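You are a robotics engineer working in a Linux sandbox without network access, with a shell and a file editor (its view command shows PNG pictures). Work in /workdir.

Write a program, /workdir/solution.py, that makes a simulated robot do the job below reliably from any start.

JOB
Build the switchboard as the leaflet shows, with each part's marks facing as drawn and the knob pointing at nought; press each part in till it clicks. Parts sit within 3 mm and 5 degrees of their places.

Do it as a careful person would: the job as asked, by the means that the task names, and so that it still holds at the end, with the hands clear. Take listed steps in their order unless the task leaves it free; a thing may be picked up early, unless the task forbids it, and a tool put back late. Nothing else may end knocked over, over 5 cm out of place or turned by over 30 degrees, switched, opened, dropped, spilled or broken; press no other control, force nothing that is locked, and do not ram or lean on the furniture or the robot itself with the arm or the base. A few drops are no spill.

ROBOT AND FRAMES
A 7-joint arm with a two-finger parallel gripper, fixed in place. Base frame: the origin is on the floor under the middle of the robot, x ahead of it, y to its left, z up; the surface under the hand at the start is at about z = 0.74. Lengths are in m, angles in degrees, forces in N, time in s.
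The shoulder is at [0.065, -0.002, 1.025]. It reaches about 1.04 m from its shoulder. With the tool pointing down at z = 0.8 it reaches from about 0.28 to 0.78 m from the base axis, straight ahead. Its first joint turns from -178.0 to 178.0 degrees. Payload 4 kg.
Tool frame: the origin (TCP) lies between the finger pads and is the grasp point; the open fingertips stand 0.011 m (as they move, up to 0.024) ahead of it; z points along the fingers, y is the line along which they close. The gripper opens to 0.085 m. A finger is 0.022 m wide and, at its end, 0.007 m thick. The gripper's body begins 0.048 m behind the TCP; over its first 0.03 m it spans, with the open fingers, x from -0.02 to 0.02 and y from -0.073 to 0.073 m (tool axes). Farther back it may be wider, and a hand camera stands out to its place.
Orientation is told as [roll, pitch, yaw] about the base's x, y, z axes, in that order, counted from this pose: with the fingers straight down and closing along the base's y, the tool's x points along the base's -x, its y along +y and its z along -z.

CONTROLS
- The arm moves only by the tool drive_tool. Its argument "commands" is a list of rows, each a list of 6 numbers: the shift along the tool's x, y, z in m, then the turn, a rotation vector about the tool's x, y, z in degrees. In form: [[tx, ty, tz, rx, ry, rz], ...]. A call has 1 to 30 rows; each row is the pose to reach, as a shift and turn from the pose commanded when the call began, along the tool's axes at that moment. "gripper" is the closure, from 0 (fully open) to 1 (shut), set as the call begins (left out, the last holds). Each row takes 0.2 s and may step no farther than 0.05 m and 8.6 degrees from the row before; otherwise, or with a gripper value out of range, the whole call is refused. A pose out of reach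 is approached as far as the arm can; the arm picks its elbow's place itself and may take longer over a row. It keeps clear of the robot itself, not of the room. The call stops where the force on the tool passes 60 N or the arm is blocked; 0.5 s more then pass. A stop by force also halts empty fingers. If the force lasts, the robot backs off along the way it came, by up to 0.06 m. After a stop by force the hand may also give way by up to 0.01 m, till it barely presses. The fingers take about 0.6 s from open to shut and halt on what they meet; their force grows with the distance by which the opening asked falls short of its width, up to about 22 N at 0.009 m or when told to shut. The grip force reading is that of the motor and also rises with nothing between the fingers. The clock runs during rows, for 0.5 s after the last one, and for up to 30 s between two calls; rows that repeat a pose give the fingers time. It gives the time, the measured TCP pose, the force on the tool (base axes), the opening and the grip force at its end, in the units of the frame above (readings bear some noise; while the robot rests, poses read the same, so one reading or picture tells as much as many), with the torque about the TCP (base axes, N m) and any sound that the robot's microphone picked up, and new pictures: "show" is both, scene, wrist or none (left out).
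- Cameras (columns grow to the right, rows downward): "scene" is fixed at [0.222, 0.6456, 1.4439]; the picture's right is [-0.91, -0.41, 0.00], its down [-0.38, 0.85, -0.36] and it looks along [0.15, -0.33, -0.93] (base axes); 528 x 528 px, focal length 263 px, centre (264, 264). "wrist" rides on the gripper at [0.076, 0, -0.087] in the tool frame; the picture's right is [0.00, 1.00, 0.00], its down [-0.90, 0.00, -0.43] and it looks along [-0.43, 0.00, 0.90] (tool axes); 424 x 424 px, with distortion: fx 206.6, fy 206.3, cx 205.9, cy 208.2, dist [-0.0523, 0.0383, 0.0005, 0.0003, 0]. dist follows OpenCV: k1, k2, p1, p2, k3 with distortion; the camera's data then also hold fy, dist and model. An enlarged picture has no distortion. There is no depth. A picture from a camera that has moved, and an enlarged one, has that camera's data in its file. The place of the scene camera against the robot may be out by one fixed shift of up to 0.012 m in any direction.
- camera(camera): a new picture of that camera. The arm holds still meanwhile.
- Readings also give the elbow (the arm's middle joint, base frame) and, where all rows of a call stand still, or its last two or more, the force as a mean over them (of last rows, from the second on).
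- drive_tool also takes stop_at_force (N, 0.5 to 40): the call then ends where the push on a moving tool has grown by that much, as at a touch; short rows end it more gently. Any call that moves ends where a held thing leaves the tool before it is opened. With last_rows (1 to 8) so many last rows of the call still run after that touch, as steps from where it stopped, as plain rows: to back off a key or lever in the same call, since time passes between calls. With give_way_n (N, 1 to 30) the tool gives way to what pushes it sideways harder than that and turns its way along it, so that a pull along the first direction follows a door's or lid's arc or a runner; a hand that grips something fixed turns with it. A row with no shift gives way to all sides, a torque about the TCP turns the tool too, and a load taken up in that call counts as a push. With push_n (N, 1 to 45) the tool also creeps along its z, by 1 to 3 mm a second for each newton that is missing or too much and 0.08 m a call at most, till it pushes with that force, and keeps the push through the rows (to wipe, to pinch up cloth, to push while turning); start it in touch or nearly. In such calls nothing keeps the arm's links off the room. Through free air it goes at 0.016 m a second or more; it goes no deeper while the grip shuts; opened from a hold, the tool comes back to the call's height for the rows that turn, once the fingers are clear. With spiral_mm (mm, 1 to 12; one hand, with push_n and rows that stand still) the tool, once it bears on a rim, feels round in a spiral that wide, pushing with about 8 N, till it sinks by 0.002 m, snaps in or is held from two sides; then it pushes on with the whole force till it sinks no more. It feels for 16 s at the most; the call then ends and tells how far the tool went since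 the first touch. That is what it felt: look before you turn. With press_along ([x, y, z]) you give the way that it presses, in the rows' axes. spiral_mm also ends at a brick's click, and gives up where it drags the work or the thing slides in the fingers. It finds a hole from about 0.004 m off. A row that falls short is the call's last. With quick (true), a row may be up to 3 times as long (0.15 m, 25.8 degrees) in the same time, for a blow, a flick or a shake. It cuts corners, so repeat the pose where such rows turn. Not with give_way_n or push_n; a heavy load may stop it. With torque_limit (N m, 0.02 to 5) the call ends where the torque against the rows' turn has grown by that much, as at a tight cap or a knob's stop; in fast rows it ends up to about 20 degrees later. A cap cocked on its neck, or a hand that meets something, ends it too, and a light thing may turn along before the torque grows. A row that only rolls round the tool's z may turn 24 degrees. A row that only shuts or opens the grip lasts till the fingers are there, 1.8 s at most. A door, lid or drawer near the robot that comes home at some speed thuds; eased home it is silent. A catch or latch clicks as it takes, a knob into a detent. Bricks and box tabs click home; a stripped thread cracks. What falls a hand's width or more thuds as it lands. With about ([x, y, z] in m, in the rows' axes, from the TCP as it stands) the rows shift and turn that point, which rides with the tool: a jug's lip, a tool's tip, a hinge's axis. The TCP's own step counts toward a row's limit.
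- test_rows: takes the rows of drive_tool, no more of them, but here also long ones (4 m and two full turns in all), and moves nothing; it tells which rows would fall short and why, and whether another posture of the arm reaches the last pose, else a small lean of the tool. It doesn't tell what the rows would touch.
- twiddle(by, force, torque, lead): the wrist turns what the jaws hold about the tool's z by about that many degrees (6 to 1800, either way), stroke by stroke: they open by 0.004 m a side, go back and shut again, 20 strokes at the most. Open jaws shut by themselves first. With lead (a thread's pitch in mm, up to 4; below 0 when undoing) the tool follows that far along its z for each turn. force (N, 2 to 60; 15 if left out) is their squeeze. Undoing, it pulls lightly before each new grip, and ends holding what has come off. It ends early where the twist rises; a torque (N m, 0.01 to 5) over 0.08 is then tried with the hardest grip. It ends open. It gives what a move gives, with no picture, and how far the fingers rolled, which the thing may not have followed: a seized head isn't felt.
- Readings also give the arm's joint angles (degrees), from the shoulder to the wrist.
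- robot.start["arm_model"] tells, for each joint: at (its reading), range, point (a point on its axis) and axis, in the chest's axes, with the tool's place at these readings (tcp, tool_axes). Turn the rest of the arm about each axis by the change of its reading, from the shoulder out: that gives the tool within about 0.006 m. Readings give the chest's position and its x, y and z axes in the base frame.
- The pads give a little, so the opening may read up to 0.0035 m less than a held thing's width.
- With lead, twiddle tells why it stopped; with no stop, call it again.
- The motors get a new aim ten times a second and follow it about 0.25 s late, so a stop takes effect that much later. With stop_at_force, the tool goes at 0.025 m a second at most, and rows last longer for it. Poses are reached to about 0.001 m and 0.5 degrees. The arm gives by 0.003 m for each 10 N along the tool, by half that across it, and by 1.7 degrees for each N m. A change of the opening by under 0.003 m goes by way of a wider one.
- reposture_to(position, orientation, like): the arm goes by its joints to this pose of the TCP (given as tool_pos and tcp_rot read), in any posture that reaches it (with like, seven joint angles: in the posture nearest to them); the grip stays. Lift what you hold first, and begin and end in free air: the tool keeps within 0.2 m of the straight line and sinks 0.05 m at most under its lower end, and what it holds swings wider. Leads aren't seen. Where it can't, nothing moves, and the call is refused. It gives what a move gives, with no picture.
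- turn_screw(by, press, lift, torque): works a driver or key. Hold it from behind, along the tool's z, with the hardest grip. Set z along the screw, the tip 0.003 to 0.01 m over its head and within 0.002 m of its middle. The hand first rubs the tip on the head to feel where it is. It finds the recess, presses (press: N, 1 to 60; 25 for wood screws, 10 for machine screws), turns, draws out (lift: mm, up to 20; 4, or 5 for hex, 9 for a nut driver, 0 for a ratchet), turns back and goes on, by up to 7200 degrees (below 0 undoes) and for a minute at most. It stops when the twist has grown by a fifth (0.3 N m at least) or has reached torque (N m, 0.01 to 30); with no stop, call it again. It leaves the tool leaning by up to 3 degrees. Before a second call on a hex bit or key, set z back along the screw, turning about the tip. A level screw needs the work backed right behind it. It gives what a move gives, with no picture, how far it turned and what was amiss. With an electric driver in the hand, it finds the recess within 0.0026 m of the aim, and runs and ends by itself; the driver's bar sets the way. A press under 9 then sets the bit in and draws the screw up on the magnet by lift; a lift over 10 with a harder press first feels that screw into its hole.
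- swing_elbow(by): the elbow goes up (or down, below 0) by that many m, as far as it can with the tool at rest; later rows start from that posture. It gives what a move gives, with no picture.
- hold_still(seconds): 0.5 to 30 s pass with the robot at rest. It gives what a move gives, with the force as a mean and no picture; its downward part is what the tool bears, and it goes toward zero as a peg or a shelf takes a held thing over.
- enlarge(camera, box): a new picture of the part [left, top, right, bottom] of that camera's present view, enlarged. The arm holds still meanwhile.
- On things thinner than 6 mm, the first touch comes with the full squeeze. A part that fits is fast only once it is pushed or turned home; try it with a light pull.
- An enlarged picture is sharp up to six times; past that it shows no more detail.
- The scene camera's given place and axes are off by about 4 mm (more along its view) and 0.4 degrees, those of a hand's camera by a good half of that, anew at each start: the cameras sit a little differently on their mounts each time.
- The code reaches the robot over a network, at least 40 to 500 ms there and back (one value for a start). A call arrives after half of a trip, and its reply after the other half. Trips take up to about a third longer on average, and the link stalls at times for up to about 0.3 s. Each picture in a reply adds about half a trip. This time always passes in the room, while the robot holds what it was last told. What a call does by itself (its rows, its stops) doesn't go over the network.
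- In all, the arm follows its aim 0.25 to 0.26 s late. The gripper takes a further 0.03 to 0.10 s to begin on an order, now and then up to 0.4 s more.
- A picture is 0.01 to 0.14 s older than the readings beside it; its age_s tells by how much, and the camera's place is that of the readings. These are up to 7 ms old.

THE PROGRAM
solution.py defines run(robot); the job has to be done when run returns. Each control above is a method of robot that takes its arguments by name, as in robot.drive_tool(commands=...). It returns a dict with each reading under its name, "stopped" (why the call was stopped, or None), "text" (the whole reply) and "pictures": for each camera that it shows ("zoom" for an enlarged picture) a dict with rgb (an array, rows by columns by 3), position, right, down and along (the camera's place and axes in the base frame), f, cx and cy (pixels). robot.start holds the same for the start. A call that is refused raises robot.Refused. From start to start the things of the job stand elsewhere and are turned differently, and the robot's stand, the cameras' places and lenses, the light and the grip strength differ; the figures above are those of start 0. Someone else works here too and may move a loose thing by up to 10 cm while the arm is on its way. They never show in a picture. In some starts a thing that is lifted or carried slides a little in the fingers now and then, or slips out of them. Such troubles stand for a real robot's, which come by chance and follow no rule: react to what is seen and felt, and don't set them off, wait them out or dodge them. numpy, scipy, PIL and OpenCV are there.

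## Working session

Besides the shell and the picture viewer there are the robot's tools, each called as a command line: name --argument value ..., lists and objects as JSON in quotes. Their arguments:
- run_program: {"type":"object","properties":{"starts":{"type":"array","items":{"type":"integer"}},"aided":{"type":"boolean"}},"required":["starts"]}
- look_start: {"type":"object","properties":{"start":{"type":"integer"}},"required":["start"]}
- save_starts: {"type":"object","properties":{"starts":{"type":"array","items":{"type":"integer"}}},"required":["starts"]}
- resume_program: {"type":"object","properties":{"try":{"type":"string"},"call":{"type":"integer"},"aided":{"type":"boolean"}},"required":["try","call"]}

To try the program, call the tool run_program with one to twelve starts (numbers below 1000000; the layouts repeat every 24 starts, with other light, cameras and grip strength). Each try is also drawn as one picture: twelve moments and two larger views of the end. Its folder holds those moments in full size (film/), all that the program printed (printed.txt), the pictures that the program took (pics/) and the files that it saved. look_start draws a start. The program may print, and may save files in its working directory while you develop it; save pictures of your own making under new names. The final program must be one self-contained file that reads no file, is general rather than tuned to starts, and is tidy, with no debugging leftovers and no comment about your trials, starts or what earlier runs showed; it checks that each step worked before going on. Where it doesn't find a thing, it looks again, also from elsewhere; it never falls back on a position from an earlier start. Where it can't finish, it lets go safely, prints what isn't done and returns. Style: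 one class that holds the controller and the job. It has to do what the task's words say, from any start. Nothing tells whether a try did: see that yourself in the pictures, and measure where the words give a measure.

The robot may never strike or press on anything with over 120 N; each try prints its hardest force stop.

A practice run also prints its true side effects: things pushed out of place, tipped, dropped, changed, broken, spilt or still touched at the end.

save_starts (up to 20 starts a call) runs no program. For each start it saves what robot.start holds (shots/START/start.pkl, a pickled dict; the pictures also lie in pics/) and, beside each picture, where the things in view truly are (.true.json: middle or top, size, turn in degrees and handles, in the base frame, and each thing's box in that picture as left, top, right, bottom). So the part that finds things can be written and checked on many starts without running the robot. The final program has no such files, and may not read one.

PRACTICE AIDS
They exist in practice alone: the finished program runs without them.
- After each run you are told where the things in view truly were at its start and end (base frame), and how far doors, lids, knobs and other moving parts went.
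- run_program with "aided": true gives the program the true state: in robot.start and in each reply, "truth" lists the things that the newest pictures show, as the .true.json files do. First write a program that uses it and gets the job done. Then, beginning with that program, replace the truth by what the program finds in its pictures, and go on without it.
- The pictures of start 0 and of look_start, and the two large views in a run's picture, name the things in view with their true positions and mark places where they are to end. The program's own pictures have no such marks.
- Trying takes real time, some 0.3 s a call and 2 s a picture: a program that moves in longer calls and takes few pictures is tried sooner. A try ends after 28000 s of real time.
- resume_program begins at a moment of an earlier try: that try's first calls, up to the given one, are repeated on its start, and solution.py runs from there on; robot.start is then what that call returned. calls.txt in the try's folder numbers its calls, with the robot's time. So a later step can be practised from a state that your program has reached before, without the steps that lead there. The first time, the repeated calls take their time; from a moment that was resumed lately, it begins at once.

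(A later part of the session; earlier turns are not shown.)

run_program --starts '[0,4,6,11,13,19,20,22]'

```text
start 0: the program crashed; ended at 27 s after 12 calls; force stops 0; side effects: none; picture: runs/011_start0/film.png
truly, at the start (base frame, m): green earth terminal middle [0.252, 0.391, 0.748], turned 124.0 degrees; blue neutral terminal middle [0.428, 0.273, 0.748], turned 122.0 degrees; grid frame middle [0.439, 0.744, 0.745], turned -47.0 degrees; socket module middle [0.197, 0.538, 0.757], turned -169.0 degrees; rocker switch middle [0.342, 0.659, 0.759], turned -26.0 degrees; rocker switch middle [0.327, 0.544, 0.759], turned -78.0 degrees; fan regulator middle [0.391, 0.395, 0.762], turned -156.0 degrees; rocker switch middle [0.373, 0.497, 0.759], turned 103.0 degrees; rocker switch middle [0.244, 0.606, 0.759], turned 77.0 degrees; fuse module middle [0.509, 0.266, 0.757], turned 25.0 degrees; red indicator middle [0.59, 0.204, 0.759], turned 175.0 degrees; bell push middle [0.685, 0.487, 0.76], turned -49.0 degrees; usb module middle [0.655, 0.057, 0.757], turned 144.0 degrees; usb module middle [0.742, 0.472, 0.757], turned -13.0 degrees; rocker switch middle [0.265, 0.474, 0.759], turned 102.0 degrees; socket module middle [0.792, 0.135, 0.757], turned -103.0 degrees
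truly, at the end (base frame, m): green earth terminal middle [0.252, 0.391, 0.748], turned 124.0 degrees; blue neutral terminal middle [0.428, 0.273, 0.748], turned 122.0 degrees; grid frame middle [0.439, 0.744, 0.745], turned -47.0 degrees; socket module middle [0.197, 0.538, 0.757], turned -169.0 degrees; rocker switch middle [0.342, 0.659, 0.759], turned -26.0 degrees; rocker switch middle [0.327, 0.544, 0.759], turned -78.0 degrees; fan regulator middle [0.391, 0.395, 0.762], turned -156.0 degrees; rocker switch middle [0.373, 0.497, 0.759], turned 103.0 degrees; rocker switch middle [0.244, 0.606, 0.759], turned 77.0 degrees; fuse module middle [0.509, 0.266, 0.757], turned 25.0 degrees; red indicator middle [0.59, 0.204, 0.759], turned 175.0 degrees; bell push middle [0.685, 0.487, 0.76], turned -49.0 degrees; usb module middle [0.655, 0.057, 0.757], turned 144.0 degrees; usb module middle [0.742, 0.472, 0.757], turned -13.0 degrees; rocker switch middle [0.265, 0.474, 0.759], turned 102.0 degrees; socket module middle [0.792, 0.135, 0.757], turned -103.0 degrees
box 0.6 [0.562 0.418] -46
no 0 -12
Traceback (most recent call last):
  File "solution.py", line 473, in run
    s.drive(s.arc(s.aim,T)); s.look(P,0.21)
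            ~~~~~^^^^^^^^^
  File "solution.py", line 289, in arc
    first, last = self.polar(start), self.polar(goal)
                                     ~~~~~~~~~~^^^^^^
  File "solution.py", line 254, in polar
    x, y = pose[:2, 3] - self.hub
           ~~~~^^^^^^^
TypeError: 'NoneType' object is not subscriptable

start 4: the program ran to its end; ended at 60 s after 28 calls; force stops 0; side effects: none; picture: runs/011_start4/film.png
truly, at the start (base frame, m): green earth terminal middle [0.515, -0.117, 0.748], turned 39.0 degrees; blue neutral terminal middle [0.645, 0.221, 0.748], turned 25.0 degrees; grid frame middle [0.895, 0.126, 0.745], turned -173.0 degrees; socket module middle [0.563, 0.16, 0.757], turned 8.0 degrees; rocker switch middle [0.728, 0.051, 0.759], turned 87.0 degrees; rocker switch middle [0.523, -0.017, 0.759], turned -102.0 degrees; fan regulator middle [0.436, -0.099, 0.762], turned -179.0 degrees; rocker switch middle [0.638, 0.058, 0.759], turned -60.0 degrees; rocker switch middle [0.542, 0.063, 0.759], turned 162.0 degrees; fuse module middle [0.607, 0.318, 0.757], turned 34.0 degrees; red indicator middle [0.518, -0.425, 0.759], turned -176.0 degrees; bell push middle [0.789, -0.075, 0.76], turned -56.0 degrees; usb module middle [0.464, -0.298, 0.757], turned -49.0 degrees; usb module middle [0.517, -0.199, 0.757], turned -166.0 degrees; rocker switch middle [0.378, 0.065, 0.759], turned -86.0 degrees; socket module middle [0.621, -0.394, 0.757], turned -98.0 degrees
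truly, at the end (base frame, m): green earth terminal middle [0.515, -0.117, 0.748], turned 39.0 degrees; blue neutral terminal middle [0.645, 0.221, 0.748], turned 25.0 degrees; grid frame middle [0.895, 0.126, 0.745], turned -173.0 degrees; socket module middle [0.563, 0.16, 0.757], turned 8.0 degrees; rocker switch middle [0.728, 0.051, 0.759], turned 87.0 degrees; rocker switch middle [0.523, -0.017, 0.759], turned -102.0 degrees; fan regulator middle [0.436, -0.099, 0.762], turned -179.0 degrees; rocker switch middle [0.638, 0.058, 0.759], turned -60.0 degrees; rocker switch middle [0.542, 0.063, 0.759], turned 162.0 degrees; fuse module middle [0.607, 0.318, 0.757], turned 34.0 degrees; red indicator middle [0.518, -0.425, 0.759], turned -176.0 degrees; bell push middle [0.789, -0.075, 0.76], turned -56.0 degrees; usb module middle [0.464, -0.298, 0.757], turned -49.0 degrees; usb module middle [0.517, -0.199, 0.757], turned -166.0 degrees; rocker switch middle [0.378, 0.065, 0.759], turned -86.0 degrees; socket module middle [0.621, -0.394, 0.757], turned -98.0 degrees
box 0.83 [ 0.638 -0.148] -91

start 6: the program ran to its end; ended at 55 s after 28 calls; force stops 0; side effects: none; picture: runs/011_start6/film.png
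truly, at the start (base frame, m): green earth terminal middle [0.775, -0.186, 0.748], turned 135.0 degrees; blue neutral terminal middle [0.526, -0.323, 0.748], turned -42.0 degrees; grid frame middle [0.845, 0.196, 0.745], turned -169.0 degrees; socket module middle [0.662, 0.341, 0.757], turned 39.0 degrees; rocker switch middle [0.56, 0.082, 0.759], turned -109.0 degrees; rocker switch middle [0.666, 0.186, 0.759], turned -97.0 degrees; fan regulator middle [0.488, -0.044, 0.762], turned 105.0 degrees; rocker switch middle [0.662, 0.081, 0.759], turned -103.0 degrees; rocker switch middle [0.368, 0.151, 0.759], turned 41.0 degrees; fuse module middle [0.48, -0.203, 0.757], turned 84.0 degrees; red indicator middle [0.545, -0.259, 0.759], turned -28.0 degrees; bell push middle [0.397, -0.164, 0.76], turned 74.0 degrees; usb module middle [0.47, -0.108, 0.757], turned 60.0 degrees; usb module middle [0.401, -0.451, 0.757], turned 53.0 degrees; rocker switch middle [0.365, 0.027, 0.759], turned -2.0 degrees; socket module middle [0.623, -0.407, 0.757], turned 85.0 degrees
truly, at the end (base frame, m): green earth terminal middle [0.775, -0.186, 0.748], turned 135.0 degrees; blue neutral terminal middle [0.526, -0.323, 0.748], turned -42.0 degrees; grid frame middle [0.845, 0.196, 0.745], turned -169.0 degrees; rocker switch middle [0.56, 0.082, 0.759], turned -109.0 degrees; fan regulator middle [0.488, -0.044, 0.762], turned 105.0 degrees; rocker switch middle [0.662, 0.081, 0.759], turned -103.0 degrees; rocker switch middle [0.368, 0.151, 0.759], turned 41.0 degrees; fuse module middle [0.48, -0.203, 0.757], turned 84.0 degrees; red indicator middle [0.545, -0.259, 0.759], turned -28.0 degrees; bell push middle [0.397, -0.164, 0.76], turned 74.0 degrees; usb module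 middle [0.47, -0.108, 0.757], turned 60.0 degrees; usb module middle [0.401, -0.451, 0.757], turned 53.0 degrees; rocker switch middle [0.365, 0.027, 0.759], turned -2.0 degrees; socket module middle [0.623, -0.407, 0.757], turned 85.0 degrees; regulator knob middle [0.604, -0.284, 0.748], turned -28.0 degrees; fuse carrier middle [0.588, -0.332, 0.752], turned -96.0 degrees
box 0.43 [ 0.646 -0.105] -90

start 11: the program ran to its end; ended at 53 s after 26 calls; force stops 0; side effects: none; picture: runs/011_start11/film.png
truly, at the start (base frame, m): green earth terminal middle [0.499, -0.108, 0.748], turned 67.0 degrees; blue neutral terminal middle [0.556, -0.038, 0.748], turned -38.0 degrees; grid frame middle [0.834, 0.2, 0.745], turned -89.0 degrees; socket module middle [0.507, 0.275, 0.757], turned 147.0 degrees; rocker switch middle [0.714, 0.187, 0.759], turned -84.0 degrees; rocker switch middle [0.643, 0.134, 0.759], turned -90.0 degrees; fan regulator middle [0.685, 0.245, 0.762], turned 101.0 degrees; rocker switch middle [0.711, 0.069, 0.759], turned -109.0 degrees; rocker switch middle [0.588, 0.24, 0.759], turned 154.0 degrees; fuse module middle [0.472, -0.004, 0.757], turned -82.0 degrees; red indicator middle [0.533, -0.526, 0.759], turned 50.0 degrees; bell push middle [0.48, -0.32, 0.76], turned -104.0 degrees; usb module middle [0.831, -0.039, 0.757], turned -20.0 degrees; usb module middle [0.534, -0.426, 0.757], turned 28.0 degrees; rocker switch middle [0.576, 0.04, 0.759], turned -17.0 degrees; socket module middle [0.532, -0.214, 0.757], turned -85.0 degrees
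truly, at the end (base frame, m): green earth terminal middle [0.499, -0.108, 0.748], turned 67.0 degrees; blue neutral terminal middle [0.556, -0.038, 0.748], turned -38.0 degrees; grid frame middle [0.834, 0.2, 0.745], turned -89.0 degrees; socket module middle [0.507, 0.275, 0.757], turned 147.0 degrees; rocker switch middle [0.714, 0.187, 0.759], turned -84.0 degrees; rocker switch middle [0.643, 0.134, 0.759], turned -90.0 degrees; fan regulator middle [0.685, 0.245, 0.762], turned 101.0 degrees; rocker switch middle [0.711, 0.069, 0.759], turned -109.0 degrees; rocker switch middle [0.588, 0.24, 0.759], turned 154.0 degrees; fuse module middle [0.472, -0.004, 0.757], turned -82.0 degrees; red indicator middle [0.533, -0.526, 0.759], turned 50.0 degrees; bell push middle [0.48, -0.32, 0.76], turned -104.0 degrees; usb module middle [0.831, -0.039, 0.757], turned -20.0 degrees; usb module middle [0.534, -0.426, 0.757], turned 28.0 degrees; rocker switch middle [0.576, 0.04, 0.759], turned -17.0 degrees; socket module middle [0.532, -0.214, 0.757], turned -85.0 degrees
box 0.48 [ 0.697 -0.098] -89
no 0 -12

start 13: the program ran to its end; ended at 52 s after 28 calls; force stops 0; side effects: none; picture: runs/011_start13/film.png
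truly, at the start (base frame, m): green earth terminal middle [0.419, -0.061, 0.748], turned -132.0 degrees; blue neutral terminal middle [0.488, -0.053, 0.748], turned -40.0 degrees; grid frame middle [0.77, 0.342, 0.745], turned 90.0 degrees; socket module middle [0.495, 0.451, 0.757], turned -114.0 degrees; rocker switch middle [0.648, 0.361, 0.759], turned 123.0 degrees; rocker switch middle [0.67, 0.17, 0.759], turned -103.0 degrees; fan regulator middle [0.602, 0.457, 0.762], turned -132.0 degrees; rocker switch middle [0.572, 0.194, 0.759], turned 75.0 degrees; rocker switch middle [0.636, 0.241, 0.759], turned -164.0 degrees; fuse module middle [0.447, 0.187, 0.757], turned 79.0 degrees; red indicator middle [0.807, -0.092, 0.759], turned -129.0 degrees; bell push middle [0.45, 0.106, 0.76], turned 6.0 degrees; usb module middle [0.504, 0.055, 0.757], turned 144.0 degrees; usb module middle [0.497, -0.233, 0.757], turned -60.0 degrees; rocker switch middle [0.567, 0.266, 0.759], turned -83.0 degrees; socket module middle [0.373, -0.271, 0.757], turned -39.0 degrees
truly, at the end (base frame, m): green earth terminal middle [0.419, -0.061, 0.748], turned -132.0 degrees; blue neutral terminal middle [0.488, -0.053, 0.748], turned -40.0 degrees; grid frame middle [0.77, 0.342, 0.745], turned 90.0 degrees; socket module middle [0.495, 0.451, 0.757], turned -114.0 degrees; rocker switch middle [0.648, 0.361, 0.759], turned 123.0 degrees; rocker switch middle [0.67, 0.17, 0.759], turned -103.0 degrees; fan regulator middle [0.602, 0.457, 0.762], turned -132.0 degrees; rocker switch middle [0.572, 0.194, 0.759], turned 75.0 degrees; rocker switch middle [0.636, 0.241, 0.759], turned -164.0 degrees; fuse module middle [0.447, 0.187, 0.757], turned 79.0 degrees; red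 indicator middle [0.807, -0.092, 0.759], turned -129.0 degrees; bell push middle [0.45, 0.106, 0.76], turned 6.0 degrees; usb module middle [0.504, 0.055, 0.757], turned 144.0 degrees; usb module middle [0.497, -0.233, 0.757], turned -60.0 degrees; rocker switch middle [0.567, 0.266, 0.759], turned -83.0 degrees; socket module middle [0.373, -0.271, 0.757], turned -39.0 degrees
box 0.51 [0.648 0.005] -89

start 19: the program ran to its end; ended at 62 s after 28 calls; force stops 0; side effects: none; picture: runs/011_start19/film.png
truly, at the start (base frame, m): green earth terminal middle [0.459, -0.103, 0.748], turned -32.0 degrees; blue neutral terminal middle [0.802, -0.208, 0.748], turned 54.0 degrees; grid frame middle [0.858, 0.264, 0.745], turned -90.0 degrees; socket module middle [0.553, 0.062, 0.757], turned -63.0 degrees; rocker switch middle [0.676, 0.212, 0.759], turned -82.0 degrees; rocker switch middle [0.663, 0.154, 0.759], turned -73.0 degrees; fan regulator middle [0.476, 0.083, 0.762], turned -42.0 degrees; rocker switch middle [0.748, 0.077, 0.759], turned -107.0 degrees; rocker switch middle [0.6, 0.203, 0.759], turned -85.0 degrees; fuse module middle [0.846, -0.023, 0.757], turned -45.0 degrees; red indicator middle [0.486, -0.183, 0.759], turned 165.0 degrees; bell push middle [0.715, -0.265, 0.76], turned -125.0 degrees; usb module middle [0.518, -0.259, 0.757], turned -52.0 degrees; usb module middle [0.555, -0.386, 0.757], turned -171.0 degrees; rocker switch middle [0.343, 0.104, 0.759], turned 93.0 degrees; socket module middle [0.356, -0.278, 0.757], turned -148.0 degrees
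truly, at the end (base frame, m): green earth terminal middle [0.459, -0.103, 0.748], turned -32.0 degrees; blue neutral terminal middle [0.802, -0.208, 0.748], turned 54.0 degrees; socket module middle [0.553, 0.062, 0.757], turned -63.0 degrees; rocker switch middle [0.663, 0.154, 0.759], turned -73.0 degrees; fan regulator middle [0.476, 0.083, 0.762], turned -42.0 degrees; rocker switch middle [0.6, 0.203, 0.759], turned -85.0 degrees; fuse module middle [0.846, -0.023, 0.757], turned -45.0 degrees; red indicator middle [0.486, -0.183, 0.759], turned 165.0 degrees; bell push middle [0.715, -0.265, 0.76], turned -125.0 degrees; usb module middle [0.518, -0.259, 0.757], turned -52.0 degrees; usb module middle [0.555, -0.386, 0.757], turned -171.0 degrees; rocker switch middle [0.343, 0.104, 0.759], turned 93.0 degrees; socket module middle [0.356, -0.278, 0.757], turned -148.0 degrees; regulator knob middle [0.478, -0.345, 0.748], turned 120.0 degrees; fuse carrier middle [0.536, -0.514, 0.752], turned 47.0 degrees; cover plate middle [0.789, -0.44, 0.749], turned 85.0 degrees
box 0.31 [ 0.647 -0.101] -90

start 20: the program ran to its end; ended at 47 s after 26 calls; force stops 0; side effects: none; picture: runs/011_start20/film.png
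truly, at the start (base frame, m): green earth terminal middle [0.409, 0.25, 0.748], turned -152.0 degrees; blue neutral terminal middle [0.71, 0.244, 0.748], turned 45.0 degrees; grid frame middle [0.522, 0.685, 0.745], turned 133.0 degrees; socket module middle [0.217, 0.67, 0.757], turned -9.0 degrees; rocker switch middle [0.396, 0.623, 0.759], turned -57.0 degrees; rocker switch middle [0.454, 0.542, 0.759], turned -47.0 degrees; fan regulator middle [0.287, 0.499, 0.762], turned -146.0 degrees; rocker switch middle [0.405, 0.501, 0.759], turned -120.0 degrees; rocker switch middle [0.315, 0.566, 0.759], turned 52.0 degrees; fuse module middle [0.345, 0.291, 0.757], turned -76.0 degrees; red indicator middle [0.43, 0.376, 0.759], turned 27.0 degrees; bell push middle [0.709, 0.107, 0.76], turned 133.0 degrees; usb module middle [0.767, 0.517, 0.757], turned -55.0 degrees; usb module middle [0.499, 0.311, 0.757], turned 70.0 degrees; rocker switch middle [0.312, 0.419, 0.759], turned 12.0 degrees; socket module middle [0.496, 0.206, 0.757], turned 76.0 degrees
truly, at the end (base frame, m): green earth terminal middle [0.409, 0.25, 0.748], turned -152.0 degrees; blue neutral terminal middle [0.71, 0.244, 0.748], turned 45.0 degrees; grid frame middle [0.522, 0.685, 0.745], turned 133.0 degrees; socket module middle [0.217, 0.67, 0.757], turned -9.0 degrees; rocker switch middle [0.396, 0.623, 0.759], turned -57.0 degrees; rocker switch middle [0.454, 0.542, 0.759], turned -47.0 degrees; fan regulator middle [0.287, 0.499, 0.762], turned -146.0 degrees; rocker switch middle [0.405, 0.501, 0.759], turned -120.0 degrees; rocker switch middle [0.315, 0.566, 0.759], turned 52.0 degrees; fuse module middle [0.345, 0.291, 0.757], turned -76.0 degrees; red indicator middle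 [0.43, 0.376, 0.759], turned 27.0 degrees; bell push middle [0.709, 0.107, 0.76], turned 133.0 degrees; usb module middle [0.767, 0.517, 0.757], turned -55.0 degrees; usb module middle [0.499, 0.311, 0.757], turned 70.0 degrees; rocker switch middle [0.312, 0.419, 0.759], turned 12.0 degrees; socket module middle [0.496, 0.206, 0.757], turned 76.0 degrees
box 0.7 [0.598 0.39 ] -46
no 0 -12

start 22: the program crashed; ended at 32 s after 12 calls; force stops 0; side effects: none; picture: runs/011_start22/film.png
truly, at the start (base frame, m): green earth terminal middle [0.336, 0.508, 0.748], turned 70.0 degrees; blue neutral terminal middle [0.461, 0.346, 0.748], turned -17.0 degrees; grid frame middle [0.407, 0.741, 0.745], turned -41.0 degrees; socket module middle [0.104, 0.579, 0.757], turned -6.0 degrees; rocker switch middle [0.278, 0.688, 0.759], turned -62.0 degrees; rocker switch middle [0.313, 0.64, 0.759], turned -37.0 degrees; fan regulator middle [0.183, 0.72, 0.762], turned 119.0 degrees; rocker switch middle [0.359, 0.599, 0.759], turned 128.0 degrees; rocker switch middle [0.182, 0.415, 0.759], turned -102.0 degrees; fuse module middle [0.168, 0.549, 0.757], turned -21.0 degrees; red indicator middle [0.651, 0.569, 0.759], turned -166.0 degrees; bell push middle [0.351, 0.373, 0.76], turned 98.0 degrees; usb module middle [0.523, 0.14, 0.757], turned -106.0 degrees; usb module middle [0.645, 0.313, 0.757], turned 95.0 degrees; rocker switch middle [0.245, 0.483, 0.759], turned -36.0 degrees; socket module middle [0.788, 0.106, 0.757], turned 35.0 degrees
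truly, at the end (base frame, m): green earth terminal middle [0.336, 0.508, 0.748], turned 70.0 degrees; blue neutral terminal middle [0.461, 0.346, 0.748], turned -17.0 degrees; grid frame middle [0.407, 0.741, 0.745], turned -41.0 degrees; socket module middle [0.104, 0.579, 0.757], turned -6.0 degrees; rocker switch middle [0.278, 0.688, 0.759], turned -62.0 degrees; rocker switch middle [0.313, 0.64, 0.759], turned -37.0 degrees; fan regulator middle [0.183, 0.72, 0.762], turned 119.0 degrees; rocker switch middle [0.359, 0.599, 0.759], turned 128.0 degrees; rocker switch middle [0.182, 0.415, 0.759], turned -102.0 degrees; fuse module middle [0.168, 0.549, 0.757], turned -21.0 degrees; red indicator middle [0.651, 0.569, 0.759], turned -166.0 degrees; bell push middle [0.351, 0.373, 0.76], turned 98.0 degrees; usb module middle [0.523, 0.14, 0.757], turned -106.0 degrees; usb module middle [0.645, 0.313, 0.757], turned 95.0 degrees; rocker switch middle [0.245, 0.483, 0.759], turned -36.0 degrees; regulator knob middle [0.524, 0.286, 0.748], turned -173.0 degrees
box 0.84 [0.528 0.455] -46
no 0 -12
Traceback (most recent call last):
  File "solution.py", line 473, in run
    s.drive(s.arc(s.aim,T)); s.look(P,0.21)
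            ~~~~~^^^^^^^^^
  File "solution.py", line 289, in arc
    first, last = self.polar(start), self.polar(goal)
                                     ~~~~~~~~~~^^^^^^
  File "solution.py", line 254, in polar
    x, y = pose[:2, 3] - self.hub
           ~~~~^^^^^^^
TypeError: 'NoneType' object is not subscriptable
```

```bash
cd /workdir && ls && wc -l src/*.py dev/*.py
```

```text
dev
pics
runs
shots
solution.py
src
start0
   91 src/0_head.py
  101 src/1_class.py
  116 src/2_arm.py
  147 src/3_cam.py
   52 dev/cal.py
   26 dev/e1.py
   18 dev/e2.py
   31 dev/g.py
   69 dev/lib.py
   10 dev/mm.py
    9 dev/mont.py
   18 dev/off.py
    2 dev/sub.py
   11 dev/summ.py
   26 dev/summ2.py
   28 dev/t.py
   26 dev/t2.py
   11 dev/t3.py
   10 dev/t4.py
  802 total
```

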